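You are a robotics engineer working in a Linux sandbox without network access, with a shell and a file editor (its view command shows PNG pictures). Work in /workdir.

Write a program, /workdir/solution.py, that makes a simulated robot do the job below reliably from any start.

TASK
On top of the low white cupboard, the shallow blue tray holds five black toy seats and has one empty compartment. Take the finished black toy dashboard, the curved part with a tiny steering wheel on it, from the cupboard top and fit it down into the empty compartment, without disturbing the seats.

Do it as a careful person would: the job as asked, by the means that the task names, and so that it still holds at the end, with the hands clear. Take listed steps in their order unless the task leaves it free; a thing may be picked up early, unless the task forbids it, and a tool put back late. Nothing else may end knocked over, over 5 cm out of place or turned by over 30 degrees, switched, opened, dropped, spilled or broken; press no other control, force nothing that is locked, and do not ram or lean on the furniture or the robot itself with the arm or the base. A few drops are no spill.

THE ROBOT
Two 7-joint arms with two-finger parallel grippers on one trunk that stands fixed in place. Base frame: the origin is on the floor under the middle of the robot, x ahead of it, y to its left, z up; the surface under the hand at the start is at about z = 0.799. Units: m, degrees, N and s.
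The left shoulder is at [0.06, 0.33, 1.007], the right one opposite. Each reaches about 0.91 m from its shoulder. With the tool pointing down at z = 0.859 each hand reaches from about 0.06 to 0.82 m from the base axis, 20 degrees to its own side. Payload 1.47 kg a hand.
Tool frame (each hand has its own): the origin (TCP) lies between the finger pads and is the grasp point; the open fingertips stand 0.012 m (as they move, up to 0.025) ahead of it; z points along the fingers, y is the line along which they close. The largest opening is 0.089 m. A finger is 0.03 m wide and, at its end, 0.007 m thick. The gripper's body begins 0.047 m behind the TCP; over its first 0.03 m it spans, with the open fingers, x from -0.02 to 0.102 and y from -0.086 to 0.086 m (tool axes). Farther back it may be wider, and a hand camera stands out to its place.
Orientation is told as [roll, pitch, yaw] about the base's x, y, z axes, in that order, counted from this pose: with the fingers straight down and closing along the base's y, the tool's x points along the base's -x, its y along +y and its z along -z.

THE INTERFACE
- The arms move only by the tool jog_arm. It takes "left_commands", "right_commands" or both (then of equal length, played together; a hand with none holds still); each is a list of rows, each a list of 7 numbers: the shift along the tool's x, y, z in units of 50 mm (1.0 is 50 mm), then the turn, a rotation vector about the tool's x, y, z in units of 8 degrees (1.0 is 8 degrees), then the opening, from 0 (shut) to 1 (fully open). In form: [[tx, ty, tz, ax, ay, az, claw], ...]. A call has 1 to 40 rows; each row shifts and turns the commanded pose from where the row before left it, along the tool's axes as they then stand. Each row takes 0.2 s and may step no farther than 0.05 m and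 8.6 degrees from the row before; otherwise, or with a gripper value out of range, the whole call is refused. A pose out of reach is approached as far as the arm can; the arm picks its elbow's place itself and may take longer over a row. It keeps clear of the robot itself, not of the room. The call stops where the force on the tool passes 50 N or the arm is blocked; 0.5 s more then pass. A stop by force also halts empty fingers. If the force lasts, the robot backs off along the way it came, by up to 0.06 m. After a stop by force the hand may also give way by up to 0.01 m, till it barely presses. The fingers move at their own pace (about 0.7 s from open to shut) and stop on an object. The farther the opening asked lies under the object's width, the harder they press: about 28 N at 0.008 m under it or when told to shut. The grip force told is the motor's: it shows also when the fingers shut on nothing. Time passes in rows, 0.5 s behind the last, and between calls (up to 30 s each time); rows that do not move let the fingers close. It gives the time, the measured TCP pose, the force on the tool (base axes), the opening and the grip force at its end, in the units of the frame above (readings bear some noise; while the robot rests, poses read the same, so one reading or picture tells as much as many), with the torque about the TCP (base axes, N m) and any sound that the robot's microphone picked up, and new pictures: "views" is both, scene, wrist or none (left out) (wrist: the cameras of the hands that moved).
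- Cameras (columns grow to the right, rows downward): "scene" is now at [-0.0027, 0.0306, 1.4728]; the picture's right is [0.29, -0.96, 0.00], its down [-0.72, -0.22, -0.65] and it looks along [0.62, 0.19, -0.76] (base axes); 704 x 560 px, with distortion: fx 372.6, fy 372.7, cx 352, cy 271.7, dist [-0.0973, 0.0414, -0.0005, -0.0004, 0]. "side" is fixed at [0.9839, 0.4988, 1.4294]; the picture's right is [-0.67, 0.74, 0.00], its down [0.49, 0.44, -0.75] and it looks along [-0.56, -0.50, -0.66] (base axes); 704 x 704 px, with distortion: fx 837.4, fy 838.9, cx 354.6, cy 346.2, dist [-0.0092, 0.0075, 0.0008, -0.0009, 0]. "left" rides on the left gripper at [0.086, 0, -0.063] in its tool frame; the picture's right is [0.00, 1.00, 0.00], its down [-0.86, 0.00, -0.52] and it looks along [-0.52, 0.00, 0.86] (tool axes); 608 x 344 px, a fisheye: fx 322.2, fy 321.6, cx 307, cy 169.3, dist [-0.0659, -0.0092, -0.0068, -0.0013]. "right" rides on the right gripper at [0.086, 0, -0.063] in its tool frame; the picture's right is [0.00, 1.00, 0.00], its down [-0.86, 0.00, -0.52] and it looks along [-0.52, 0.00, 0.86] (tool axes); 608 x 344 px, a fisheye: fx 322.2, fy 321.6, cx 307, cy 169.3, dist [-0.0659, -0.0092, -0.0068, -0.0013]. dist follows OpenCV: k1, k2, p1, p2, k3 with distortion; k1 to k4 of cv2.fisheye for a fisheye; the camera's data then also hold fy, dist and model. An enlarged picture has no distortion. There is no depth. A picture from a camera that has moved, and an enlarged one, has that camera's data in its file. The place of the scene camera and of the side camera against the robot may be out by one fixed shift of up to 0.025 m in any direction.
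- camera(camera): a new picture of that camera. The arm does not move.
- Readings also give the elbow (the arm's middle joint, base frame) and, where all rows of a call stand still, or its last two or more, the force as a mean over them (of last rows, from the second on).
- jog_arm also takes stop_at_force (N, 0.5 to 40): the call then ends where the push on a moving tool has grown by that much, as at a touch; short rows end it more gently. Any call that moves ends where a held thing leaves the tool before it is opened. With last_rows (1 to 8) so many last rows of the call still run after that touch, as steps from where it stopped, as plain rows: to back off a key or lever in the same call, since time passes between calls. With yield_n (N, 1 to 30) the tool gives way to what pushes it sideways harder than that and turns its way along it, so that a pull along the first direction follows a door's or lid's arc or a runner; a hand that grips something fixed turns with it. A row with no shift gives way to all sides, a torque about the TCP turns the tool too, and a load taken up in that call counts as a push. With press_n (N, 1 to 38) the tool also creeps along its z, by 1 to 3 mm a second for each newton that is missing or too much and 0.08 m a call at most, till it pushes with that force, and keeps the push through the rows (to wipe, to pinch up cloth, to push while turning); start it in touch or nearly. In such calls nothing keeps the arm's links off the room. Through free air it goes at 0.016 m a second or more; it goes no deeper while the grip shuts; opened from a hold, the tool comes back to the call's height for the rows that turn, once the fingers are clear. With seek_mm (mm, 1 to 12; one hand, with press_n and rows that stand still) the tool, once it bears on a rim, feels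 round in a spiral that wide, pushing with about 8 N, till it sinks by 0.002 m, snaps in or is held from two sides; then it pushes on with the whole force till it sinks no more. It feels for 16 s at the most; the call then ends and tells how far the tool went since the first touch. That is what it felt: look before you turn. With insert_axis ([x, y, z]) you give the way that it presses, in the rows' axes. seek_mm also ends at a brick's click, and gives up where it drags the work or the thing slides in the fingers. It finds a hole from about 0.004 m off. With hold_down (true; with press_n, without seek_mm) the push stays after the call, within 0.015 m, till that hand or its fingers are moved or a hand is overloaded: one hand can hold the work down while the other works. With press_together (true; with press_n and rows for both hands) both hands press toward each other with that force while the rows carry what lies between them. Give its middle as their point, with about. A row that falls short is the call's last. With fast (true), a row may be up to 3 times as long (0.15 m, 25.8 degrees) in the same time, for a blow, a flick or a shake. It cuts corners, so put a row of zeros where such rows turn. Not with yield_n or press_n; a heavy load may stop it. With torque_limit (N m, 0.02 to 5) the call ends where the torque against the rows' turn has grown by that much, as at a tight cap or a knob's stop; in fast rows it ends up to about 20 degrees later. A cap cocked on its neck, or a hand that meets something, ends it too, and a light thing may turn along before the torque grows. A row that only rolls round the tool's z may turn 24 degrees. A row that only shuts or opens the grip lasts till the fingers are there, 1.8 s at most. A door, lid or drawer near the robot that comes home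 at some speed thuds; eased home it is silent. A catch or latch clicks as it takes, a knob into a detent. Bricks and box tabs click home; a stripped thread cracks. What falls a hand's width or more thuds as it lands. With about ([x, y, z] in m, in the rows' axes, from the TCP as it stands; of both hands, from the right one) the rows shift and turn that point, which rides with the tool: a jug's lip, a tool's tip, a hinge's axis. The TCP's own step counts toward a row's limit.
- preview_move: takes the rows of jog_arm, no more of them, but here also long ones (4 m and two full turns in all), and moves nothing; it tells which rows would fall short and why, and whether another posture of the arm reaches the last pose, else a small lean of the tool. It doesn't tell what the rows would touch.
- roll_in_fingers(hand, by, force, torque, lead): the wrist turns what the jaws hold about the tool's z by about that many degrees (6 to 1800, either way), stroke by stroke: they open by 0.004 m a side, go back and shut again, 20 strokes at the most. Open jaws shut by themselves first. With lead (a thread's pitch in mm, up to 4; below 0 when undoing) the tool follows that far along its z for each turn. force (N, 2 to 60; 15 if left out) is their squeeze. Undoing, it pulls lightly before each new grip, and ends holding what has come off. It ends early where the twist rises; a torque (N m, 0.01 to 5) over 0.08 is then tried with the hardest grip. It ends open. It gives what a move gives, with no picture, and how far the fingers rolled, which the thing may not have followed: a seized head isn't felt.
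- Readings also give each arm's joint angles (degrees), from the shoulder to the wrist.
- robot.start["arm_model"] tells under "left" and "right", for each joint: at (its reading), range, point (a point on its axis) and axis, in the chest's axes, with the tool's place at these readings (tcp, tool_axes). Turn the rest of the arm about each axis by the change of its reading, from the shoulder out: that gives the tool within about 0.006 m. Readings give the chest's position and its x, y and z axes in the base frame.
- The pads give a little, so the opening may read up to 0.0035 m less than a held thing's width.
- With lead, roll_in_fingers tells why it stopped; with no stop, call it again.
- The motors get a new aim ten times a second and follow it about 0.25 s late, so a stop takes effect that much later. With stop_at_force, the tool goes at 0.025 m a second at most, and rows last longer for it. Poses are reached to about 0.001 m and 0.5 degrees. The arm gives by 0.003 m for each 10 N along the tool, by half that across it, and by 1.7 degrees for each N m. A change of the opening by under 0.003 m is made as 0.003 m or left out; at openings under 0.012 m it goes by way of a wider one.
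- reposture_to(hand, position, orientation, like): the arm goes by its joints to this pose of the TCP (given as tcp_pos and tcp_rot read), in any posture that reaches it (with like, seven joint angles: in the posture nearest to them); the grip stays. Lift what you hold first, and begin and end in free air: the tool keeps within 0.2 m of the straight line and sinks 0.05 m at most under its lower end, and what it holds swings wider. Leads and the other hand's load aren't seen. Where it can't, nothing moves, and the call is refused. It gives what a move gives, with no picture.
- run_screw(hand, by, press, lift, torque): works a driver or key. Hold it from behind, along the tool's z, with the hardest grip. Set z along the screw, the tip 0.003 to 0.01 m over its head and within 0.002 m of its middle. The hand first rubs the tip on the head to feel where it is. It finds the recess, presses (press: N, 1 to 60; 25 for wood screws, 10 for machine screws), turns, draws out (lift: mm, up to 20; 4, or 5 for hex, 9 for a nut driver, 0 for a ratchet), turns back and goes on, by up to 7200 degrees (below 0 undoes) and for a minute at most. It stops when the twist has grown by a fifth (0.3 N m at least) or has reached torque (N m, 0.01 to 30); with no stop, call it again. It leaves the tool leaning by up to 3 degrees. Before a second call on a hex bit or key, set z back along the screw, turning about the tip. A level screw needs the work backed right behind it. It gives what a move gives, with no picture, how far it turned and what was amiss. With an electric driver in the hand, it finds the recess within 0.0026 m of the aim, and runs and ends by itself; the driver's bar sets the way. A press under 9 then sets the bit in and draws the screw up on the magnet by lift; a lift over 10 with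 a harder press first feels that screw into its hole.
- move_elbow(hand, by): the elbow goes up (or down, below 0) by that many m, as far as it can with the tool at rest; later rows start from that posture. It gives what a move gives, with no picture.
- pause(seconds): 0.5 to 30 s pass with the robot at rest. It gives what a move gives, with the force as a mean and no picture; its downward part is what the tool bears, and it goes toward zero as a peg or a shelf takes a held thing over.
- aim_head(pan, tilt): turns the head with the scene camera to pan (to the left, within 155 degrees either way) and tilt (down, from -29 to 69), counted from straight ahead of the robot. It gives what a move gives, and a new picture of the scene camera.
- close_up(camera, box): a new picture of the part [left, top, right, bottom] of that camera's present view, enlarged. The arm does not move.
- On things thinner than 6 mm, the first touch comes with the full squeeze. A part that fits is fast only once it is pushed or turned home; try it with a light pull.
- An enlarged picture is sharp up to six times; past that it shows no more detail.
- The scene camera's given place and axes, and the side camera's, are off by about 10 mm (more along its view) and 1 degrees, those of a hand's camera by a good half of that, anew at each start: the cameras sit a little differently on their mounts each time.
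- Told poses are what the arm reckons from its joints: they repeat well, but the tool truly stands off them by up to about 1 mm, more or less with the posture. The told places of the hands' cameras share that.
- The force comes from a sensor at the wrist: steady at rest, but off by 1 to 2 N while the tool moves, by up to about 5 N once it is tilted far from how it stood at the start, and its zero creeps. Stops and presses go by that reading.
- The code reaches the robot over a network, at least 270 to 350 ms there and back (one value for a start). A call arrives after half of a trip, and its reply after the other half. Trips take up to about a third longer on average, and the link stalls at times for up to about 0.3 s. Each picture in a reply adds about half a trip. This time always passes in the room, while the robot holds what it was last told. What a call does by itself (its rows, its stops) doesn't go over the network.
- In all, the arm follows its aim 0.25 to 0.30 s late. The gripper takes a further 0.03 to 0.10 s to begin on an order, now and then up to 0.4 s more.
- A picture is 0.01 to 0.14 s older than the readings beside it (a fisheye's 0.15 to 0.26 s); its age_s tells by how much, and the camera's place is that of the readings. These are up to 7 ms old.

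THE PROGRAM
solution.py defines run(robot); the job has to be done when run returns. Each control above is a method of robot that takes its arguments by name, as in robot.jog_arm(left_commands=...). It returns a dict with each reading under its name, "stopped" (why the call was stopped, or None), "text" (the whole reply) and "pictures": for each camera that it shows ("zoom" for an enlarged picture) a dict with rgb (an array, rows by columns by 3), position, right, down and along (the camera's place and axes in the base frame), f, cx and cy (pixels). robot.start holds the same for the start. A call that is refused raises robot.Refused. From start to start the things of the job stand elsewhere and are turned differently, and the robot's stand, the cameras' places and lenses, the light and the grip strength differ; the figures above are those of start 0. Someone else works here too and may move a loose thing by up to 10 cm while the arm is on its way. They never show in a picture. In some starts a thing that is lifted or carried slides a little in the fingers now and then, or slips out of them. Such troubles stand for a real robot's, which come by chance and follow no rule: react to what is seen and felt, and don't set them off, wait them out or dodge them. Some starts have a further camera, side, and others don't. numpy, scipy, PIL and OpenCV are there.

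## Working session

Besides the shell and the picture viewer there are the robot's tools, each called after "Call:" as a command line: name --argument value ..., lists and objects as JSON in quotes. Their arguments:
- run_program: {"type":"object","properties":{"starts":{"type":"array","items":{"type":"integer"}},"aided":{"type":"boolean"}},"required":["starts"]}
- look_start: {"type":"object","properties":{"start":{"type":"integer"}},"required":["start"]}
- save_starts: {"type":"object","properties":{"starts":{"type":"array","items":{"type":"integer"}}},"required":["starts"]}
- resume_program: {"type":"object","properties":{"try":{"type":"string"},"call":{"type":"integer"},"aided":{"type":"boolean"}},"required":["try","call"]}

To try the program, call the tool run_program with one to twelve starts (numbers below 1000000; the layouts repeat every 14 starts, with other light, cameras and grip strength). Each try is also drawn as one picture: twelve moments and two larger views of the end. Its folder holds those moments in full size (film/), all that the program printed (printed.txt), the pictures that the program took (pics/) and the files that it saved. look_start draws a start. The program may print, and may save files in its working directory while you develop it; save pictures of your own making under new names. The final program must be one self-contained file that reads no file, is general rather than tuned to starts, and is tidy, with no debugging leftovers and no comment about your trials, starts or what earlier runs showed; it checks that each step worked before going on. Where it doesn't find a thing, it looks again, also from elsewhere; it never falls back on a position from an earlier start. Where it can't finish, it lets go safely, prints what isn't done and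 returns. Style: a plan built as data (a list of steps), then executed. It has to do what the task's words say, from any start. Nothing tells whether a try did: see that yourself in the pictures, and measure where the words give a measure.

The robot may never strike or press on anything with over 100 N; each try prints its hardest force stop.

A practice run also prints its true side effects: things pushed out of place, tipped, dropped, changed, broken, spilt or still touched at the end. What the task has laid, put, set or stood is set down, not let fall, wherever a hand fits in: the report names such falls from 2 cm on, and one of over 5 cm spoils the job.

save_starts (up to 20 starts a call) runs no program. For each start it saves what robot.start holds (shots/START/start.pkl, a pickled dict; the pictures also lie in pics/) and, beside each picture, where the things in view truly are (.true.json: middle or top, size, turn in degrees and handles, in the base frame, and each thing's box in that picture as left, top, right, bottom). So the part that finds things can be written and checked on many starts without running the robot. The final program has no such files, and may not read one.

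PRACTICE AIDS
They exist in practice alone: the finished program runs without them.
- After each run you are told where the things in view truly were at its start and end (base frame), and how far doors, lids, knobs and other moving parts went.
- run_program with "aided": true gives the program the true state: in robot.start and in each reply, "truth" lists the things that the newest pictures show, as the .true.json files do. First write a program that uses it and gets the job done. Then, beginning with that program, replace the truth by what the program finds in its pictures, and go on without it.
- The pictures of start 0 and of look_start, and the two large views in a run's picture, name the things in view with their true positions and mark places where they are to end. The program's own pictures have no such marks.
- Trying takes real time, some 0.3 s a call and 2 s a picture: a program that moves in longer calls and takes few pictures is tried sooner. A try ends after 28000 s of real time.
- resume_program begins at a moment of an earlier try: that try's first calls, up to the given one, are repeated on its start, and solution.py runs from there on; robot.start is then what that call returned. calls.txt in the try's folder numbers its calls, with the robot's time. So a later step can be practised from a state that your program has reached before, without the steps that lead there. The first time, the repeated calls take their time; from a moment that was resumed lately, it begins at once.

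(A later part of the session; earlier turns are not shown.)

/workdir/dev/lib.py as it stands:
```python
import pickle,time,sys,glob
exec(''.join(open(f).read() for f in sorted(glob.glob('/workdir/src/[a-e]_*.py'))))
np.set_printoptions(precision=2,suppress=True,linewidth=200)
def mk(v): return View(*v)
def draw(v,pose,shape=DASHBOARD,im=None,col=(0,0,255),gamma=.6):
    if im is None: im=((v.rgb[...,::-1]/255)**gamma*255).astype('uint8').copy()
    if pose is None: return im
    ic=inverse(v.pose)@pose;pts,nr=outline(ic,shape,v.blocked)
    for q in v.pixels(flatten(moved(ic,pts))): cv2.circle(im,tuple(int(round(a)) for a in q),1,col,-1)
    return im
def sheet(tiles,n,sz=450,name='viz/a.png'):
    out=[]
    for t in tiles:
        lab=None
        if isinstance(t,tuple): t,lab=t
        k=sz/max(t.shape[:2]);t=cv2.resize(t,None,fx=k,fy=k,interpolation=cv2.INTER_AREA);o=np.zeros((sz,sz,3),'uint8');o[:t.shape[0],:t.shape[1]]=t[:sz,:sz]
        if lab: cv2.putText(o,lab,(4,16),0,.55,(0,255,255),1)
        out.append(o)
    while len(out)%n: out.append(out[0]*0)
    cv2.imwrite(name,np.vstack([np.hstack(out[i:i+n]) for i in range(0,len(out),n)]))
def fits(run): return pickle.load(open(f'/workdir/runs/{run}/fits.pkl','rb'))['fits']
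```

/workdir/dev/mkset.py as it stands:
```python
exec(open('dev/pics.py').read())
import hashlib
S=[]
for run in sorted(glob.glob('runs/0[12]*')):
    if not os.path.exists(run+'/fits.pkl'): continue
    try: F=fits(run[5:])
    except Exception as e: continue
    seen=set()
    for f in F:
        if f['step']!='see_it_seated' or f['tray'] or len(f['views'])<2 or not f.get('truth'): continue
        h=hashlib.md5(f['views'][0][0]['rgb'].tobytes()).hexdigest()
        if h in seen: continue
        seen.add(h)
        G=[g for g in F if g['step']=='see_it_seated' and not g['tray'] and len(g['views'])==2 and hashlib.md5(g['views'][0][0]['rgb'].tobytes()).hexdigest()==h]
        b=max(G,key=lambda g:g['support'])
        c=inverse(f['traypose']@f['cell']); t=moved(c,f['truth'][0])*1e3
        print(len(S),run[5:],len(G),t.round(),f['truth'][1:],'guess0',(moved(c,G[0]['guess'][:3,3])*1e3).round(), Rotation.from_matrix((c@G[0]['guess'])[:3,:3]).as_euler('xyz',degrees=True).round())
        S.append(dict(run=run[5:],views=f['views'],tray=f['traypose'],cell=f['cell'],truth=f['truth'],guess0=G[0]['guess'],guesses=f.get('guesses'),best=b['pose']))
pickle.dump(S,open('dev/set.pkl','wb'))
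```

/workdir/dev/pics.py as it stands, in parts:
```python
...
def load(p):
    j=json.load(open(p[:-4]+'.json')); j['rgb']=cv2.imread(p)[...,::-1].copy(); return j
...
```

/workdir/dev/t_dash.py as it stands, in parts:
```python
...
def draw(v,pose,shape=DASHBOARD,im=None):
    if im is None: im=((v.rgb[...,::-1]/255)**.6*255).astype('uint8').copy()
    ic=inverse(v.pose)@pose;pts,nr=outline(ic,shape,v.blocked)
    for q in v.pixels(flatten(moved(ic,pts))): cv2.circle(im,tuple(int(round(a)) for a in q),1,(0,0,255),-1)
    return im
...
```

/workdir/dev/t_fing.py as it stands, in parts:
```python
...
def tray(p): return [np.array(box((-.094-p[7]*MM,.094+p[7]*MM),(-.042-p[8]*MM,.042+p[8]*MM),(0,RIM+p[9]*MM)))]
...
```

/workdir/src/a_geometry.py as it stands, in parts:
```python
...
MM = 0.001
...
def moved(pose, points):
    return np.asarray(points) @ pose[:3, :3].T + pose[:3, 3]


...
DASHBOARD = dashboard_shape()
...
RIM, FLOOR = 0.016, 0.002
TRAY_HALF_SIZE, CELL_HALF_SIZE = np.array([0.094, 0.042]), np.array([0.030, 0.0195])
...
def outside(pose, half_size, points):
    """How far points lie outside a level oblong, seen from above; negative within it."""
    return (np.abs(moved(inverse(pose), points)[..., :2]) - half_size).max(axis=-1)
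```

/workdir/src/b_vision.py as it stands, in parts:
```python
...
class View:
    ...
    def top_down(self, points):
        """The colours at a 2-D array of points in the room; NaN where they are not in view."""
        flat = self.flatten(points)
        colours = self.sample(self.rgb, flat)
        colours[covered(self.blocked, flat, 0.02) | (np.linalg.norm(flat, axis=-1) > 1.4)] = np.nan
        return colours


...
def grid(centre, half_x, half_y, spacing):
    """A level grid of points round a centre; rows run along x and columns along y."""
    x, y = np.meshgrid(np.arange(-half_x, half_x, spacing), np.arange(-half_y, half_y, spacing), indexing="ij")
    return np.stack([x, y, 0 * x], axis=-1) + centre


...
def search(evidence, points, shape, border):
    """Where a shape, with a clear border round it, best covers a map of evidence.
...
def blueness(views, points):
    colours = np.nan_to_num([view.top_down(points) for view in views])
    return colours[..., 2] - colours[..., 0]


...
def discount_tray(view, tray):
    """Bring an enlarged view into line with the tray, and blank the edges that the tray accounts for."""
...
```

Call:
run_program --starts '[61,62,63,64,65,66,67,68,69,70,71,72]' --aided true

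```text
start 61: the program ran to its end; ended at 472 s after 238 calls; force stops 0; side effects: none; picture: runs/021_start61/film.png
truly, at the start (base frame, m): finished toy dashboard middle [0.54, 0.052, 0.804], turned -167.0 degrees; front right cell of the blue packing tray top [0.689, -0.042, 0.802], turned -90.0 degrees; parts bin middle [0.69, -0.2, 0.862], turned -93.0 degrees; toy rear seat middle [0.69, 0.024, 0.809], turned -90.0 degrees; toy rear seat middle [0.731, -0.038, 0.809], turned -90.0 degrees; yellow weighing dish middle [0.6, 0.28, 0.81], turned -86.0 degrees; blue packing tray middle [0.71, 0.02, 0.808], turned -90.0 degrees; toy rear seat middle [0.731, 0.024, 0.809], turned -90.0 degrees; toy rear seat middle [0.69, 0.086, 0.809], turned -90.0 degrees
truly, at the end (base frame, m): finished toy dashboard middle [0.612, -0.046, 0.811], turned -123.0 degrees; front right cell of the blue packing tray top [0.644, -0.043, 0.802], turned -104.0 degrees; toy rear seat middle [0.676, 0.081, 0.809], turned -104.0 degrees; yellow weighing dish middle [0.6, 0.28, 0.81], turned -86.0 degrees; toy rear seat middle [0.716, 0.071, 0.809], turned -104.0 degrees; toy rear seat middle [0.661, 0.021, 0.809], turned -104.0 degrees; blue packing tray middle [0.679, 0.012, 0.808], turned -104.0 degrees; toy rear seat middle [0.701, 0.011, 0.809], turned -104.0 degrees; tape dispenser middle [0.79, 0.32, 0.836], turned -80.0 degrees; toy rear seat middle [0.685, -0.049, 0.809], turned -104.0 degrees; parts bin middle [0.69, -0.2, 0.862], turned -93.0 degrees
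truly, parts that move: left supply cupboard door turns from 0 (shut) to 108 (open) degrees: 0 at the start, 0 to 0 on the way, 0 at the end; right supply cupboard door turns from 0 (shut) to 108 (open) degrees: 0 at the start, 0 to 0 on the way, 0 at the end
CASE (-24, 0, 10)
Could not see it seated: the tray is not where it was seen
Could not locate the dashboard: the dashboard is not where it was seen
Could not locate the dashboard: the dashboard is not in sight
Could not locate the dashboard: the dashboard is not where it was seen
Could not locate the dashboard: the dashboard is not where it was seen
Could not locate the dashboard: the dashboard is not in sight
Could not locate the dashboard: the dashboard is not in sight
Could not locate the dashboard: the dashboard is not where it was seen
Could not locate the dashboard: the dashboard is not where it was seen
Could not locate the dashboard: the dashboard is not in sight
Could not locate the dashboard: the dashboard is not in sight
Not done: locate the dashboard, reach for it, take it, carry it to the tray, measure the tray, fit it into the compartment, see it seated, withdraw the hand

start 62: the program ran to its end; ended at 475 s after 240 calls; force stops 0; side effects: none; picture: runs/021_start62/film.png
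truly, at the start (base frame, m): finished toy dashboard middle [0.606, 0.187, 0.804], turned 129.0 degrees; front right cell of the blue packing tray top [0.757, -0.002, 0.802], turned -90.0 degrees; parts bin middle [0.69, -0.2, 0.862], turned -93.0 degrees; yellow weighing dish middle [0.668, 0.32, 0.81], turned -86.0 degrees; toy rear seat middle [0.758, 0.064, 0.809], turned -90.0 degrees; toy rear seat middle [0.799, 0.002, 0.809], turned -90.0 degrees; blue packing tray middle [0.778, 0.06, 0.808], turned -90.0 degrees; toy rear seat middle [0.758, 0.126, 0.809], turned -90.0 degrees; toy rear seat middle [0.799, 0.064, 0.809], turned -90.0 degrees
truly, at the end (base frame, m): finished toy dashboard middle [0.764, -0.001, 0.812], turned 94.0 degrees; front right cell of the blue packing tray top [0.779, 0.0, 0.802], turned -84.0 degrees; toy rear seat middle [0.765, 0.128, 0.809], turned -84.0 degrees; tape dispenser middle [0.79, 0.32, 0.836], turned -80.0 degrees; toy rear seat middle [0.806, 0.132, 0.809], turned -84.0 degrees; yellow weighing dish middle [0.668, 0.32, 0.81], turned -86.0 degrees; toy rear seat middle [0.772, 0.066, 0.809], turned -84.0 degrees; blue packing tray middle [0.792, 0.064, 0.808], turned -84.0 degrees; toy rear seat middle [0.813, 0.071, 0.809], turned -84.0 degrees; toy rear seat middle [0.819, 0.009, 0.809], turned -84.0 degrees
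truly, parts that move: left supply cupboard door turns from 0 (shut) to 108 (open) degrees: 0 at the start, 0 to 0 on the way, 0 at the end
CASE (-19, 0, 10)
Could not see it seated: the tray is not where it was seen
Could not locate the dashboard: the dashboard is not where it was seen
Could not locate the dashboard: the dashboard is not in sight
Could not locate the dashboard: the dashboard is not in sight
Could not locate the dashboard: the dashboard is not in sight
Could not locate the dashboard: the dashboard is not in sight
Could not locate the dashboard: the dashboard is not in sight
Could not locate the dashboard: the dashboard is not in sight
Could not locate the dashboard: the dashboard is not in sight
Could not locate the dashboard: the dashboard is not in sight
Could not locate the dashboard: the dashboard is not in sight
Not done: locate the dashboard, reach for it, take it, carry it to the tray, measure the tray, fit it into the compartment, see it seated, withdraw the hand

start 63: the program ran to its end; ended at 164 s after 81 calls; force stops 0; side effects: none; picture: runs/021_start63/film.png
truly, at the start (base frame, m): finished toy dashboard middle [0.68, 0.228, 0.804], turned 50.0 degrees; front right cell of the blue packing tray top [0.731, -0.002, 0.802], turned -90.0 degrees; parts bin middle [0.69, -0.2, 0.862], turned -93.0 degrees; yellow weighing dish middle [0.642, 0.32, 0.81], turned -86.0 degrees; toy rear seat middle [0.732, 0.064, 0.809], turned -90.0 degrees; toy rear seat middle [0.773, 0.002, 0.809], turned -90.0 degrees; blue packing tray middle [0.752, 0.06, 0.808], turned -90.0 degrees; toy rear seat middle [0.773, 0.064, 0.809], turned -90.0 degrees; toy rear seat middle [0.732, 0.126, 0.809], turned -90.0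 degrees
truly, at the end (base frame, m): finished toy dashboard middle [0.721, -0.005, 0.806], turned 89.0 degrees; front right cell of the blue packing tray top [0.724, -0.008, 0.802], turned -92.0 degrees; toy rear seat middle [0.726, 0.059, 0.809], turned -92.0 degrees; toy rear seat middle [0.728, 0.121, 0.809], turned -92.0 degrees; blue packing tray middle [0.746, 0.054, 0.808], turned -92.0 degrees; toy rear seat middle [0.767, 0.058, 0.809], turned -92.0 degrees; toy rear seat middle [0.769, 0.12, 0.809], turned -92.0 degrees; toy rear seat middle [0.766, -0.004, 0.809], turned -92.0 degrees; yellow weighing dish middle [0.642, 0.32, 0.81], turned -86.0 degrees; parts bin middle [0.69, -0.2, 0.862], turned -93.0 degrees; tape dispenser middle [0.79, 0.32, 0.836], turned -80.0 degrees
truly, parts that move: left supply cupboard door turns from 0 (shut) to 108 (open) degrees: 0 at the start, 0 to 0 on the way, 0 at the end
CASE (0, 5, 0)
Done: the dashboard lies in the compartment.

start 64: the program ran to its end; ended at 167 s after 81 calls; force stops 0; side effects: none; picture: runs/021_start64/film.png
truly, at the start (base frame, m): finished toy dashboard middle [0.732, 0.072, 0.804], turned -110.0 degrees; front right cell of the blue packing tray top [0.789, 0.013, 0.802], turned -90.0 degrees; yellow weighing dish middle [0.7, 0.335, 0.81], turned -86.0 degrees; toy rear seat middle [0.79, 0.141, 0.809], turned -90.0 degrees; parts bin middle [0.79, -0.25, 0.862], turned -93.0 degrees; toy rear seat middle [0.79, 0.079, 0.809], turned -90.0 degrees; blue packing tray middle [0.81, 0.075, 0.808], turned -90.0 degrees
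truly, at the end (base frame, m): finished toy dashboard middle [0.789, 0.011, 0.806], turned -91.0 degrees; front right cell of the blue packing tray top [0.789, 0.013, 0.802], turned -90.0 degrees; toy rear seat middle [0.79, 0.079, 0.809], turned -90.0 degrees; toy rear seat middle [0.79, 0.141, 0.809], turned -90.0 degrees; blue packing tray middle [0.81, 0.075, 0.808], turned -90.0 degrees; toy rear seat middle [0.831, 0.079, 0.809], turned -90.0 degrees; toy rear seat middle [0.831, 0.141, 0.809], turned -90.0 degrees; toy rear seat middle [0.831, 0.017, 0.809], turned -90.0 degrees; yellow weighing dish middle [0.7, 0.335, 0.81], turned -86.0 degrees; tape dispenser middle [0.89, 0.27, 0.836], turned -80.0 degrees
truly, parts that move: left supply cupboard door turns from 0 (shut) to 108 (open) degrees: 0 at the start, 0 to 0 on the way, 0 at the end
CASE (0, -3, 0)
Done: the dashboard lies in the compartment.

start 65: the program ran to its end; ended at 450 s after 224 calls; force stops 0; side effects: none; picture: runs/021_start65/film.png
truly, at the start (base frame, m): finished toy dashboard middle [0.619, 0.207, 0.804], turned 82.0 degrees; front right cell of the blue packing tray top [0.781, -0.002, 0.802], turned -90.0 degrees; parts bin middle [0.69, -0.2, 0.862], turned -93.0 degrees; lot card middle [0.51, 0.66, 0.761], turned -94.0 degrees; fume fan plug middle [0.655, 0.612, 0.835], turned 180.0 degrees
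truly, at the end (base frame, m): finished toy dashboard middle [0.77, -0.002, 0.812], turned 90.0 degrees; front right cell of the blue packing tray top [0.781, -0.002, 0.802], turned -90.0 degrees; toy rear seat middle [0.782, 0.126, 0.809], turned -90.0 degrees; tape dispenser middle [0.79, 0.32, 0.836], turned -80.0 degrees; toy rear seat middle [0.823, 0.126, 0.809], turned -90.0 degrees; yellow weighing dish middle [0.692, 0.32, 0.81], turned -86.0 degrees; toy rear seat middle [0.782, 0.064, 0.809], turned -90.0 degrees; blue packing tray middle [0.802, 0.06, 0.808], turned -90.0 degrees; toy rear seat middle [0.823, 0.064, 0.809], turned -90.0 degrees; toy rear seat middle [0.823, 0.002, 0.809], turned -90.0 degrees
truly, parts that move: left supply cupboard door turns from 0 (shut) to 108 (open) degrees: 0 at the start, 0 to 0 on the way, 0 at the end
CASE (-9, 0, 4)
Could not see it seated: the fingers cannot get at the dashboard
Could not locate the dashboard: the dashboard is not where it was seen
Could not locate the dashboard: the dashboard is not in sight
Could not locate the dashboard: the dashboard is not in sight
Could not locate the dashboard: the dashboard is not in sight
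Could not locate the dashboard: the dashboard is not in sight
Could not locate the dashboard: the dashboard is not in sight
Could not locate the dashboard: the dashboard is not in sight
Could not locate the dashboard: the dashboard is not in sight
Could not locate the dashboard: the dashboard is not in sight
Could not locate the dashboard: the dashboard is not in sight
Not done: locate the dashboard, reach for it, take it, carry it to the tray, measure the tray, fit it into the compartment, see it seated, withdraw the hand

start 66: the program ran to its end; ended at 219 s after 100 calls; force stops 0; side effects: none; picture: runs/021_start66/film.png
truly, at the start (base frame, m): finished toy dashboard middle [0.58, 0.162, 0.804], turned -64.0 degrees; front right cell of the blue packing tray top [0.829, -0.002, 0.802], turned -90.0 degrees; yellow weighing dish middle [0.74, 0.32, 0.81], turned -86.0 degrees; parts bin middle [0.74, -0.2, 0.862], turned -93.0 degrees
truly, at the end (base frame, m): finished toy dashboard middle [0.828, 0.0, 0.809], turned -96.0 degrees; front right cell of the blue packing tray top [0.829, -0.002, 0.802], turned -90.0 degrees; toy rear seat middle [0.83, 0.126, 0.809], turned -90.0 degrees; toy rear seat middle [0.83, 0.064, 0.809], turned -90.0 degrees; blue packing tray middle [0.85, 0.06, 0.808], turned -90.0 degrees; toy rear seat middle [0.871, 0.126, 0.809], turned -90.0 degrees; toy rear seat middle [0.871, 0.064, 0.809], turned -90.0 degrees; yellow weighing dish middle [0.74, 0.32, 0.81], turned -86.0 degrees; toy rear seat middle [0.871, 0.002, 0.809], turned -90.0 degrees; parts bin middle [0.74, -0.2, 0.862], turned -93.0 degrees; tape dispenser middle [0.84, 0.32, 0.836], turned -80.0 degrees
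truly, parts that move: left supply cupboard door turns from 0 (shut) to 108 (open) degrees: 0 at the start, 0 to 0 on the way, 0 at the end
CASE (0, -6, 0)
Could not fit it into the compartment: the arm stopped: stopped in row 2 (left hand): the held thing left the tool; the commanded pose is now the measured one
Could not see it seated: the dashboard is not on the tray
CASE (0, 3, 0)
Done: the dashboard lies in the compartment.

start 67: the program ran to its end; ended at 545 s after 269 calls; force stops 0; side effects: none; picture: runs/021_start67/film.png
truly, at the start (base frame, m): finished toy dashboard middle [0.545, 0.099, 0.804], turned -118.0 degrees; front right cell of the blue packing tray top [0.752, -0.052, 0.802], turned -90.0 degrees; parts bin middle [0.69, -0.25, 0.862], turned -93.0 degrees; toy rear seat middle [0.753, 0.014, 0.809], turned -90.0 degrees; toy rear seat middle [0.794, -0.048, 0.809], turned -90.0 degrees; blue packing tray middle [0.773, 0.01, 0.808], turned -90.0 degrees; toy rear seat middle [0.753, 0.076, 0.809], turned -90.0 degrees; toy rear seat middle [0.794, 0.014, 0.809], turned -90.0 degrees; yellow weighing dish middle [0.663, 0.27, 0.81], turned -86.0 degrees
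truly, at the end (base frame, m): finished toy dashboard middle [0.698, -0.044, 0.81], turned -103.0 degrees; front right cell of the blue packing tray top [0.732, -0.052, 0.802], turned -97.0 degrees; toy rear seat middle [0.747, 0.075, 0.809], turned -97.0 degrees; toy rear seat middle [0.788, 0.071, 0.809], turned -97.0 degrees; tape dispenser middle [0.79, 0.27, 0.836], turned -80.0 degrees; yellow weighing dish middle [0.663, 0.27, 0.81], turned -86.0 degrees; toy rear seat middle [0.74, 0.014, 0.809], turned -97.0 degrees; blue packing tray middle [0.759, 0.007, 0.808], turned -97.0 degrees; toy rear seat middle [0.781, 0.009, 0.809], turned -97.0 degrees; toy rear seat middle [0.774, -0.053, 0.809], turned -96.0 degrees
truly, parts that move: left supply cupboard door turns from 0 (shut) to 108 (open) degrees: 0 at the start, 0 to 0 on the way, 0 at the end
CASE (-37, 0, 10)
Could not see it seated: the tray is not where it was seen
Could not locate the dashboard: the dashboard is not where it was seen
Could not survey the cupboard top: the tray's outline does not fit the pictures
Could not survey the cupboard top: the tray's outline does not fit the pictures
Could not locate the dashboard: the dashboard is not where it was seen
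Could not locate the dashboard: the dashboard is not in sight
Could not locate the dashboard: the dashboard is not in sight
Could not locate the dashboard: the dashboard is not where it was seen
Could not locate the dashboard: the dashboard is not in sight
Could not locate the dashboard: the dashboard is not in sight
Could not locate the dashboard: the dashboard is not in sight
Not done: locate the dashboard, reach for it, take it, carry it to the tray, measure the tray, fit it into the compartment, see it seated, withdraw the hand

start 68: the program ran to its end; ended at 132 s after 65 calls; force stops 0; side effects: none; picture: runs/021_start68/film.png
truly, at the start (base frame, m): finished toy dashboard middle [0.599, 0.048, 0.804], turned 86.0 degrees; front right cell of the blue packing tray top [0.693, -0.002, 0.802], turned -90.0 degrees; yellow weighing dish middle [0.604, 0.32, 0.81], turned -86.0 degrees; toy rear seat middle [0.694, 0.126, 0.809], turned -90.0 degrees; toy rear seat middle [0.735, 0.126, 0.809], turned -90.0 degrees; toy rear seat middle [0.694, 0.064, 0.809], turned -90.0 degrees; tape dispenser middle [0.84, 0.32, 0.836], turned -80.0 degrees; blue packing tray middle [0.714, 0.06, 0.808], turned -90.0 degrees; toy rear seat middle [0.735, 0.064, 0.809], turned -90.0 degrees; parts bin middle [0.74, -0.2, 0.862], turned -93.0 degrees; toy rear seat middle [0.735, 0.002, 0.809], turned -90.0 degrees; lot card middle [0.56, 0.66, 0.761], turned -94.0 degrees
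truly, at the end (base frame, m): finished toy dashboard middle [0.688, -0.003, 0.806], turned 92.0 degrees; front right cell of the blue packing tray top [0.69, -0.002, 0.802], turned -91.0 degrees; toy rear seat middle [0.691, 0.064, 0.809], turned -91.0 degrees; toy rear seat middle [0.693, 0.126, 0.809], turned -91.0 degrees; blue packing tray middle [0.711, 0.06, 0.808], turned -91.0 degrees; toy rear seat middle [0.732, 0.063, 0.809], turned -91.0 degrees; toy rear seat middle [0.734, 0.125, 0.809], turned -91.0 degrees; toy rear seat middle [0.731, 0.001, 0.809], turned -91.0 degrees; yellow weighing dish middle [0.604, 0.32, 0.81], turned -86.0 degrees; parts bin middle [0.74, -0.2, 0.862], turned -93.0 degrees
truly, parts that move: left supply cupboard door turns from 0 (shut) to 108 (open) degrees: 0 at the start, 0 to 0 on the way, 0 at the end; right supply cupboard door turns from 0 (shut) to 108 (open) degrees: 0 at the start, 0 to 0 on the way, 0 at the end
CASE (5, 0, 0)
Done: the dashboard lies in the compartment.

start 69: the program ran to its end; ended at 500 s after 229 calls; force stops 0; side effects: none; picture: runs/021_start69/film.png
truly, at the start (base frame, m): finished toy dashboard middle [0.569, -0.008, 0.804], turned -40.0 degrees; front right cell of the blue packing tray top [0.739, -0.052, 0.802], turned -90.0 degrees; yellow weighing dish middle [0.65, 0.27, 0.81], turned -86.0 degrees
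truly, at the end (base frame, m): finished toy dashboard middle [0.711, -0.034, 0.819], turned -66.0 degrees; front right cell of the blue packing tray top [0.739, -0.052, 0.802], turned -90.0 degrees; toy rear seat middle [0.74, 0.076, 0.809], turned -90.0 degrees; toy rear seat middle [0.781, 0.076, 0.809], turned -90.0 degrees; yellow weighing dish middle [0.65, 0.27, 0.81], turned -86.0 degrees; toy rear seat middle [0.74, 0.014, 0.809], turned -90.0 degrees; blue packing tray middle [0.76, 0.01, 0.808], turned -90.0 degrees; toy rear seat middle [0.781, 0.014, 0.809], turned -90.0 degrees; tape dispenser middle [0.84, 0.32, 0.836], turned -80.0 degrees; toy rear seat middle [0.781, -0.048, 0.809], turned -90.0 degrees; parts bin middle [0.74, -0.2, 0.862], turned -93.0 degrees
truly, parts that move: right supply cupboard door turns from 0 (shut) to 108 (open) degrees: 0 at the start, 0 to 0 on the way, 0 at the end
CASE (-30, 0, 10)
Could not see it seated: the dashboard is not on the tray
Could not locate the dashboard: the dashboard is not where it was seen
Could not locate the dashboard: the dashboard is not in sight
Could not locate the dashboard: the dashboard is not in sight
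Could not locate the dashboard: the dashboard is not in sight
Could not locate the dashboard: the dashboard is not in sight
Could not locate the dashboard: the dashboard is not in sight
Could not locate the dashboard: the dashboard is not in sight
Could not locate the dashboard: the dashboard is not in sight
Could not locate the dashboard: the dashboard is not in sight
Could not locate the dashboard: the dashboard is not in sight
Not done: locate the dashboard, reach for it, take it, carry it to the tray, measure the tray, fit it into the compartment, see it seated, withdraw the hand

start 70: the program ran to its end; ended at 520 s after 254 calls; force stops 0; side effects: none; picture: runs/021_start70/film.png
truly, at the start (base frame, m): finished toy dashboard middle [0.665, 0.235, 0.804], turned 151.0 degrees; front right cell of the blue packing tray top [0.74, -0.002, 0.802], turned -90.0 degrees; yellow weighing dish middle [0.651, 0.32, 0.81], turned -86.0 degrees; tape dispenser middle [0.79, 0.32, 0.836], turned -80.0 degrees; lot card middle [0.51, 0.66, 0.761], turned -94.0 degrees; toy rear seat middle [0.741, 0.126, 0.809], turned -90.0 degrees; parts bin middle [0.69, -0.2, 0.862], turned -93.0 degrees; toy rear seat middle [0.782, 0.126, 0.809], turned -90.0 degrees
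truly, at the end (base frame, m): finished toy dashboard middle [0.768, 0.0, 0.812], turned 103.0 degrees; front right cell of the blue packing tray top [0.784, 0.004, 0.802], turned -77.0 degrees; toy rear seat middle [0.755, 0.129, 0.809], turned -77.0 degrees; tape dispenser middle [0.79, 0.32, 0.836], turned -80.0 degrees; toy rear seat middle [0.795, 0.139, 0.809], turned -77.0 degrees; yellow weighing dish middle [0.651, 0.32, 0.81], turned -86.0 degrees; toy rear seat middle [0.769, 0.069, 0.809], turned -77.0 degrees; blue packing tray middle [0.79, 0.069, 0.808], turned -77.0 degrees; toy rear seat middle [0.809, 0.078, 0.809], turned -77.0 degrees; toy rear seat middle [0.823, 0.018, 0.809], turned -77.0 degrees
truly, parts that move: left supply cupboard door turns from 0 (shut) to 108 (open) degrees: 0 at the start, 0 to 0 on the way, 0 at the end
CASE (-14, 0, 8)
Could not see it seated: the tray is not where it was seen
Could not locate the dashboard: the dashboard is not where it was seen
Could not locate the dashboard: the dashboard is not in sight
Could not locate the dashboard: the dashboard is not in sight
Could not locate the dashboard: the dashboard is not in sight
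Could not survey the cupboard top: it found no way there; nothing moved
Could not locate the dashboard: the dashboard is not in sight
Could not locate the dashboard: the dashboard is not in sight
Could not locate the dashboard: the dashboard is not in sight
Could not locate the dashboard: the dashboard is not in sight
Could not locate the dashboard: the dashboard is not in sight
Not done: locate the dashboard, reach for it, take it, carry it to the tray, measure the tray, fit it into the compartment, see it seated, withdraw the hand

start 71: the program ran to its end; ended at 127 s after 65 calls; force stops 0; side effects: none; picture: runs/021_start71/film.png
truly, at the start (base frame, m): finished toy dashboard middle [0.59, -0.033, 0.804], turned 4.0 degrees; front right cell of the blue packing tray top [0.739, -0.067, 0.802], turned -90.0 degrees; parts bin middle [0.74, -0.2, 0.862], turned -93.0 degrees; toy rear seat middle [0.781, -0.063, 0.809], turned -90.0 degrees; yellow weighing dish middle [0.65, 0.255, 0.81], turned -86.0 degrees; toy rear seat middle [0.74, -0.001, 0.809], turned -90.0 degrees; blue packing tray middle [0.76, -0.005, 0.808], turned -90.0 degrees; toy rear seat middle [0.781, -0.001, 0.809], turned -90.0 degrees
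truly, at the end (base frame, m): finished toy dashboard middle [0.741, -0.064, 0.806], turned 72.0 degrees; front right cell of the blue packing tray top [0.74, -0.068, 0.802], turned -90.0 degrees; toy rear seat middle [0.741, 0.06, 0.809], turned -90.0 degrees; toy rear seat middle [0.741, -0.002, 0.809], turned -90.0 degrees; blue packing tray middle [0.761, -0.006, 0.808], turned -90.0 degrees; toy rear seat middle [0.782, 0.06, 0.809], turned -90.0 degrees; toy rear seat middle [0.782, -0.002, 0.809], turned -90.0 degrees; toy rear seat middle [0.782, -0.064, 0.809], turned -90.0 degrees; yellow weighing dish middle [0.65, 0.255, 0.81], turned -86.0 degrees; parts bin middle [0.74, -0.2, 0.862], turned -93.0 degrees
truly, parts that move: right supply cupboard door turns from 0 (shut) to 108 (open) degrees: 0 at the start, 0 to 0 on the way, 0 at the end
CASE (0, 3, 0)
Done: the dashboard lies in the compartment.

start 72: the program ran to its end; ended at 93 s after 49 calls; force stops 0; side effects: none; picture: runs/021_start72/film.png
truly, at the start (base frame, m): finished toy dashboard middle [0.533, 0.043, 0.804], turned -55.0 degrees; front right cell of the blue packing tray top [0.689, -0.037, 0.802], turned -90.0 degrees; parts bin middle [0.69, -0.2, 0.862], turned -93.0 degrees; yellow weighing dish middle [0.6, 0.285, 0.81], turned -86.0 degrees; toy rear seat middle [0.69, 0.091, 0.809], turned -90.0 degrees; toy rear seat middle [0.69, 0.029, 0.809], turned -90.0 degrees; toy rear seat middle [0.731, -0.033, 0.809], turned -90.0 degrees
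truly, at the end (base frame, m): finished toy dashboard middle [0.69, -0.039, 0.806], turned -100.0 degrees; front right cell of the blue packing tray top [0.689, -0.037, 0.802], turned -90.0 degrees; toy rear seat middle [0.69, 0.029, 0.809], turned -90.0 degrees; toy rear seat middle [0.69, 0.091, 0.809], turned -90.0 degrees; blue packing tray middle [0.71, 0.025, 0.808], turned -90.0 degrees; toy rear seat middle [0.731, 0.029, 0.809], turned -90.0 degrees; toy rear seat middle [0.731, 0.091, 0.809], turned -90.0 degrees; toy rear seat middle [0.731, -0.033, 0.809], turned -90.0 degrees; yellow weighing dish middle [0.6, 0.285, 0.81], turned -86.0 degrees; parts bin middle [0.69, -0.2, 0.862], turned -93.0 degrees
truly, parts that move: right supply cupboard door turns from 0 (shut) to 108 (open) degrees: 0 at the start, 0 to 0 on the way, 0 at the end; left supply cupboard door turns from 0 (shut) to 108 (open) degrees: 0 at the start, 0 to 0 on the way, 0 at the end
CASE (-5, 0, 0)
Done: the dashboard lies in the compartment.
```

```bash
cd /workdir; cat > dev/t_seq.py <<'E'
exec(open('dev/pics.py').read())
T=[]
for run in sys.argv[2:]:
    F=[f for f in fits(run) if 'guesses' in f][:int(sys.argv[1])]
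    for f in F:
        for v in f['views']: v=mk(v); T.append((draw(v,f['pose'],gamma=.5),run[9:]+' %.2f t%d'%(f['support'],f['truth'][2])))
sheet(T,6,270)
E
python3 dev/t_seq.py 1 021_start{61,62,65,67,69,70} ; cp viz/a.png viz/b.png; python3 dev/t_seq.py 9 021_start66; for s in 61 62 65 66 67 69 70; do echo == $s; grep -E "^ +(found|NONE|push)|SETBACK" runs/021_start$s/log.txt | sed -E 's/ +/ /g; s/\[ /[/g' | head -7 | cut -c1-150; done
```

```text
== 61
 found 18 cpu 13.6 in cell [-0.5 28. 3.4] [42.3 0.4 168.3]
 push [-30. 0.] [684. -38.6 838.5] [180. -50. -31.9] [650. -38.6 838.5] [180. -50. -31.9] 11.846015160310696 cpu=0.8
 found 8 cpu 9.6 in cell [-8. 28.2 3.1] [44.3 1.8 163.9]
 push [-30. 0.] [662.9 -42.6 833.5] [180. -50. -33.1] [628.9 -42.6 833.5] [180. -50. -33.1] 6.846015160310692 cpu=0.9
 SETBACK the tray is not where it was seen
 SETBACK the dashboard is not where it was seen
 SETBACK the dashboard is not in sight
== 62
 found 14 cpu 8.3 in cell [-1.2 14.4 4. ] [34.9 -0.1 -3. ]
 push [17.9 -0.9] [719.8 8.8 838.4] [180. -50. 4.8] [741.6 7.7 838.4] [180. -50. 4.8] 11.846015160310696 cpu=0.7
 SETBACK the tray is not where it was seen
 SETBACK the dashboard is not where it was seen
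 SETBACK the dashboard is not in sight
 SETBACK the dashboard is not in sight
 SETBACK the dashboard is not in sight
== 65
 found 8 cpu 15.1 in cell [-2.4 10.4 3.6] [33.7 -0.3 0.4]
 push [13.5 0.1] None None None cpu=0.7
 SETBACK the fingers cannot get at the dashboard
 SETBACK the dashboard is not where it was seen
 SETBACK the dashboard is not in sight
 SETBACK the dashboard is not in sight
 SETBACK the dashboard is not in sight
== 66
 SETBACK the arm stopped: stopped in row 2 (left hand): the held thing left the tool; the commanded pose is now the measured one
 NONE 21 cpu 14.2 in cell [-1.7 36. 9.9] [81.3 5.9 -172. ]
 NONE 41 cpu 28.7 in cell [0.2 38.2 13.2] [91.9 -1. -174.9]
 SETBACK the dashboard is not on the tray
 found 6 cpu 9.3 in cell [3.1 -1.4 16.1] [-154.5 15. 173.7]
 push [-0.4 -6. ] [824.9 36.8 845. ] [180. -50. -23.1] [824.1 26.8 845. ] [180. -50. -23.1] 18.346015160310646 cpu=0.8
 found 11 cpu 9.8 in cell [3.5 -0.6 10.8] [-152.3 4.8 174.6]
== 67
 found 8 cpu 22.5 in cell [1.3 21.5 3.3] [50.2 4. 177.2]
 push [-30. 0.] [752.5 -51.8 843.7] [180. -50. -29.8] [718.5 -51.8 843.7] [180. -50. -29.8] 18.346015160310646 cpu=0.8
 found 9 cpu 9.6 in cell [2.1 30.6 3.1] [40.3 -1.9 174.3]
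 push [-30. 0.] [744.9 -48.3 837.2] [180. -50. -30.] [710.9 -48.3 837.2] [180. -50. -30.] 11.846015160310696 cpu=0.8
 SETBACK the tray is not where it was seen
 SETBACK the dashboard is not where it was seen
 SETBACK the tray's outline does not fit the pictures
== 69
 NONE 18 cpu 9.4 in cell [12.6 31.9 4.2] [-26.1 -32.4 -166.9]
 NONE 40 cpu 17.6 in cell [16.6 31.5 13.1] [100.9 -9.6 -170. ]
 SETBACK the dashboard is not on the tray
 SETBACK the dashboard is not where it was seen
 SETBACK the dashboard is not in sight
 SETBACK the dashboard is not in sight
 SETBACK the dashboard is not in sight
== 70
 found 14 cpu 8.9 in cell [-2.5 16.4 4.5] [38.2 -0.4 0.3]
 push [18.8 0.2] [704.6 13.5 838.6] [180. -50. -25.7] [727.4 13.7 838.6] [180. -50. -25.7] 11.846015160310696 cpu=0.8
 found 15 cpu 12.2 in cell [-2.9 15.7 3.6] [36.1 -0.5 0.3]
 push [17.7 1.9] [723.2 10.6 838.6] [180. -50. -10.] [744.9 12.9 838.6] [180. -50. -10.] 11.846015160310696 cpu=0.8
 SETBACK the tray is not where it was seen
 SETBACK the dashboard is not where it was seen
 SETBACK the dashboard is not in sight
```

View /workdir/viz/b.png

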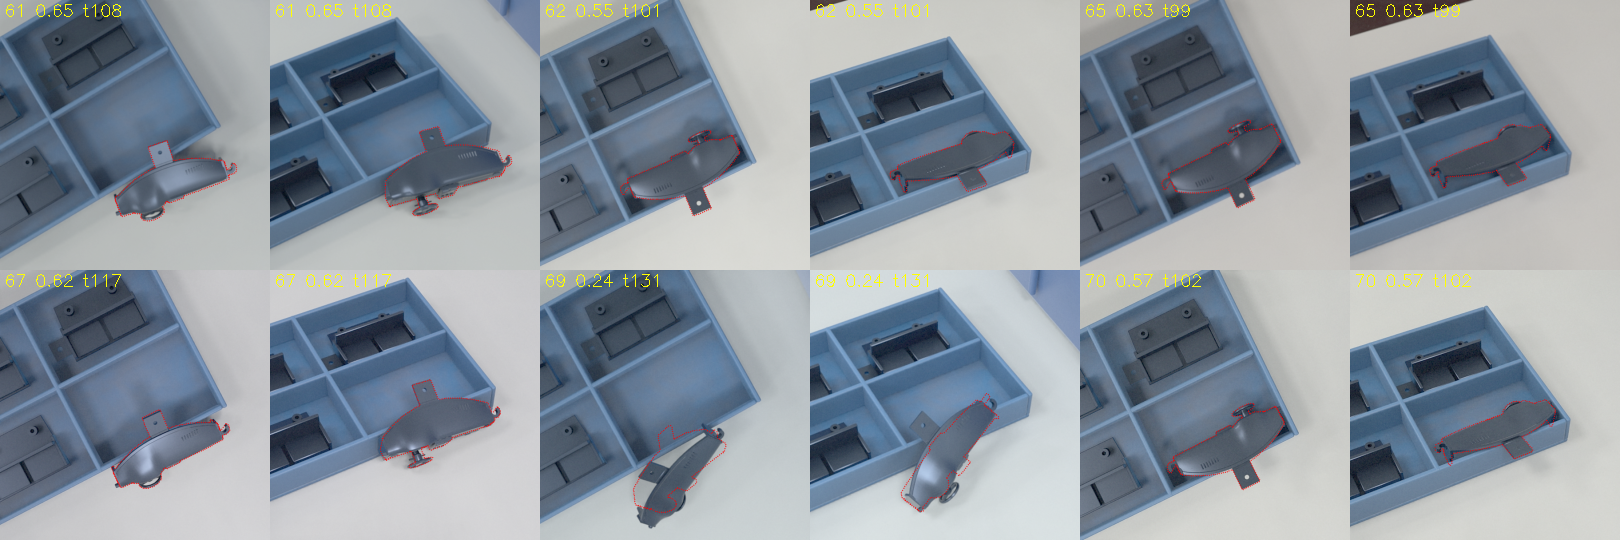

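View /workdir/viz/a.png

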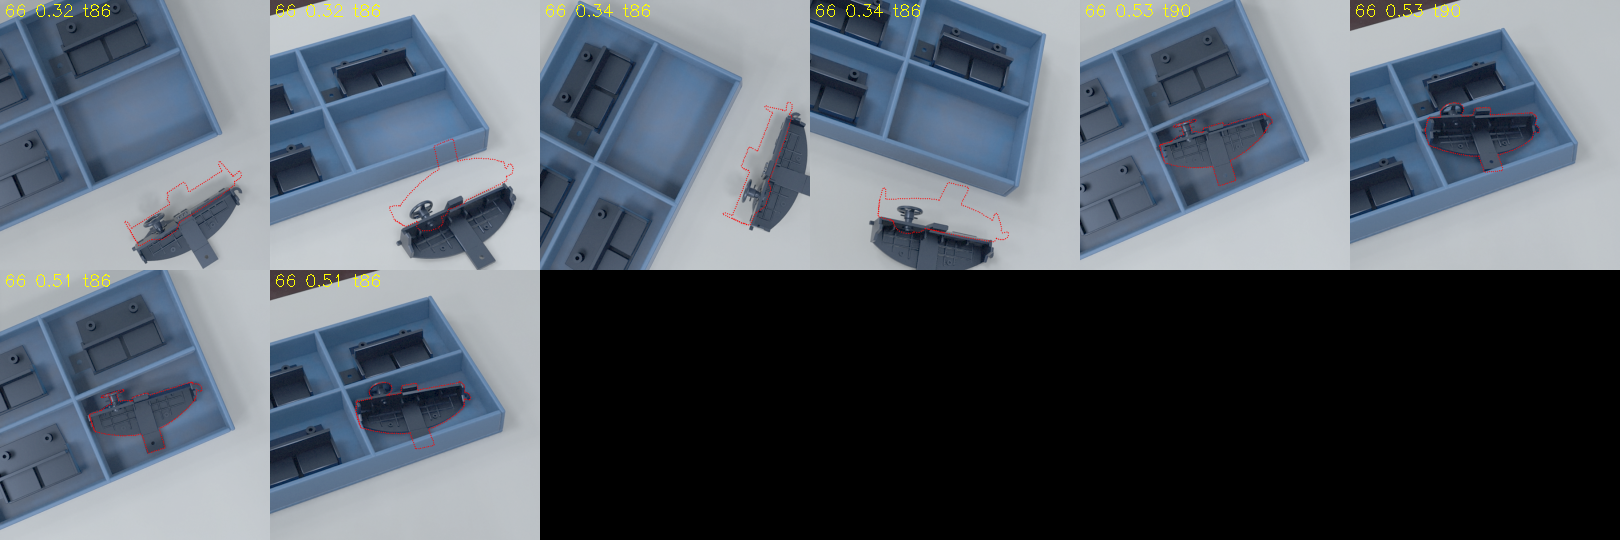

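```bash
cd /workdir; mkdir -p keep/v4; cp src/*.py keep/v4/; python3 - <<'E'
s=open('dev/mkset.py').read()
s=s.replace("glob.glob('runs/0[12]*')","glob.glob('runs/021*')").replace("S=[]","S=pickle.load(open('dev/set.pkl','rb'))[:160]").replace("        print(len(S),run","        if 0: print(len(S),run")
open('dev/mkset2.py','w').write(s+"\nprint([(i,d['run'][9:],d['truth'][2]) for i,d in enumerate(S)][160:])")
E
python3 dev/mkset2.py
cat > dev/t_seed.py <<'E'
exec(open('dev/pics.py').read()); cv2.setNumThreads(1)
S=pickle.load(open('dev/set.pkl','rb'))
IDX=[k for k in list(range(44))+list(range(149,len(S))) if k not in (8,9,22,23,32,33,42)]
T=[];E=[]
for k in IDX:
    d=S[k]; tray=d['tray']; cell=tray@d['cell']; vs=[mk(v) for v in d['views']]
    for v in vs: discount_tray(v,tray)
    mouth=moved(cell,grid((0,0,RIM-FLOOR),*CELL_HALF_SIZE+0.003,MM)); tb=max(np.percentile(blueness(vs,mouth),85),1)
    pts=grid(cell[:3,3]+(0,0,.01),.075,.075,.0015)
    ev=[]
    for v in vs:
        c=v.top_down(pts); ev.append(np.nan_to_num((c[...,0]<.7*np.percentile(v.rgb[...,0],90))*np.clip(1-(c[...,2]-c[...,0])/tb,0,1)))
    ev=np.mean(ev,axis=0)
    ev=ev*((outside(tray,TRAY_HALF_SIZE,pts)>0)|(outside(cell,CELL_HALF_SIZE,pts)<.006))
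    m=search(ev,pts,DASHBOARD,.007)[0]
    c=moved(m[1],[.002,.003,0])[:2]; yaw=np.degrees(np.arctan2(m[1][1,0],m[1][0,0]))
    e=(k,np.linalg.norm(c-d['truth'][0][:2])*1e3,(yaw-d['truth'][1]+90)%180-90,m[0]); E.append(e)
    if e[1]>9 or abs(e[2])>15: T.append((cv2.cvtColor((ev*255).astype('uint8'),cv2.COLOR_GRAY2BGR),'%d %.0f %.0f %.2f'%e))
E=np.array(E); print(len(E),np.percentile(E[:,1],[50,80,90,100]),np.percentile(abs(E[:,2]),[50,80,90,100]),[t[1] for t in T]); sheet(T,8,180)
E
python3 dev/t_seed.py
```

```text
[(160, '61', 108), (161, '61', 108), (162, '62', 101), (163, '63', 59), (164, '63', 95), (165, '63', 66), (166, '64', 68), (167, '64', 90), (168, '64', 66), (169, '65', 99), (170, '66', 86), (171, '66', 86), (172, '66', 90), (173, '66', 86), (174, '67', 117), (175, '67', 105), (176, '68', 55), (177, '68', 66), (178, '69', 131), (179, '69', 131), (180, '70', 102), (181, '70', 102), (182, '71', 92), (183, '71', 66), (184, '72', 66)]
73 [ 5.    8.58 12.89 79.05] [ 4.  12.6 37.6 72. ] ['19 10 -41 0.23', '38 13 44 0.24', '149 15 35 0.23', '151 13 54 0.27', '153 11 -43 0.23', '157 14 -38 0.23', '158 14 53 0.23', '159 16 36 0.25', '163 77 1 0.27', '165 79 -11 0.27', '167 10 26 0.31', '176 10 28 0.26', '177 11 34 0.28', '182 7 -43 0.27', '183 11 72 0.22']
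```

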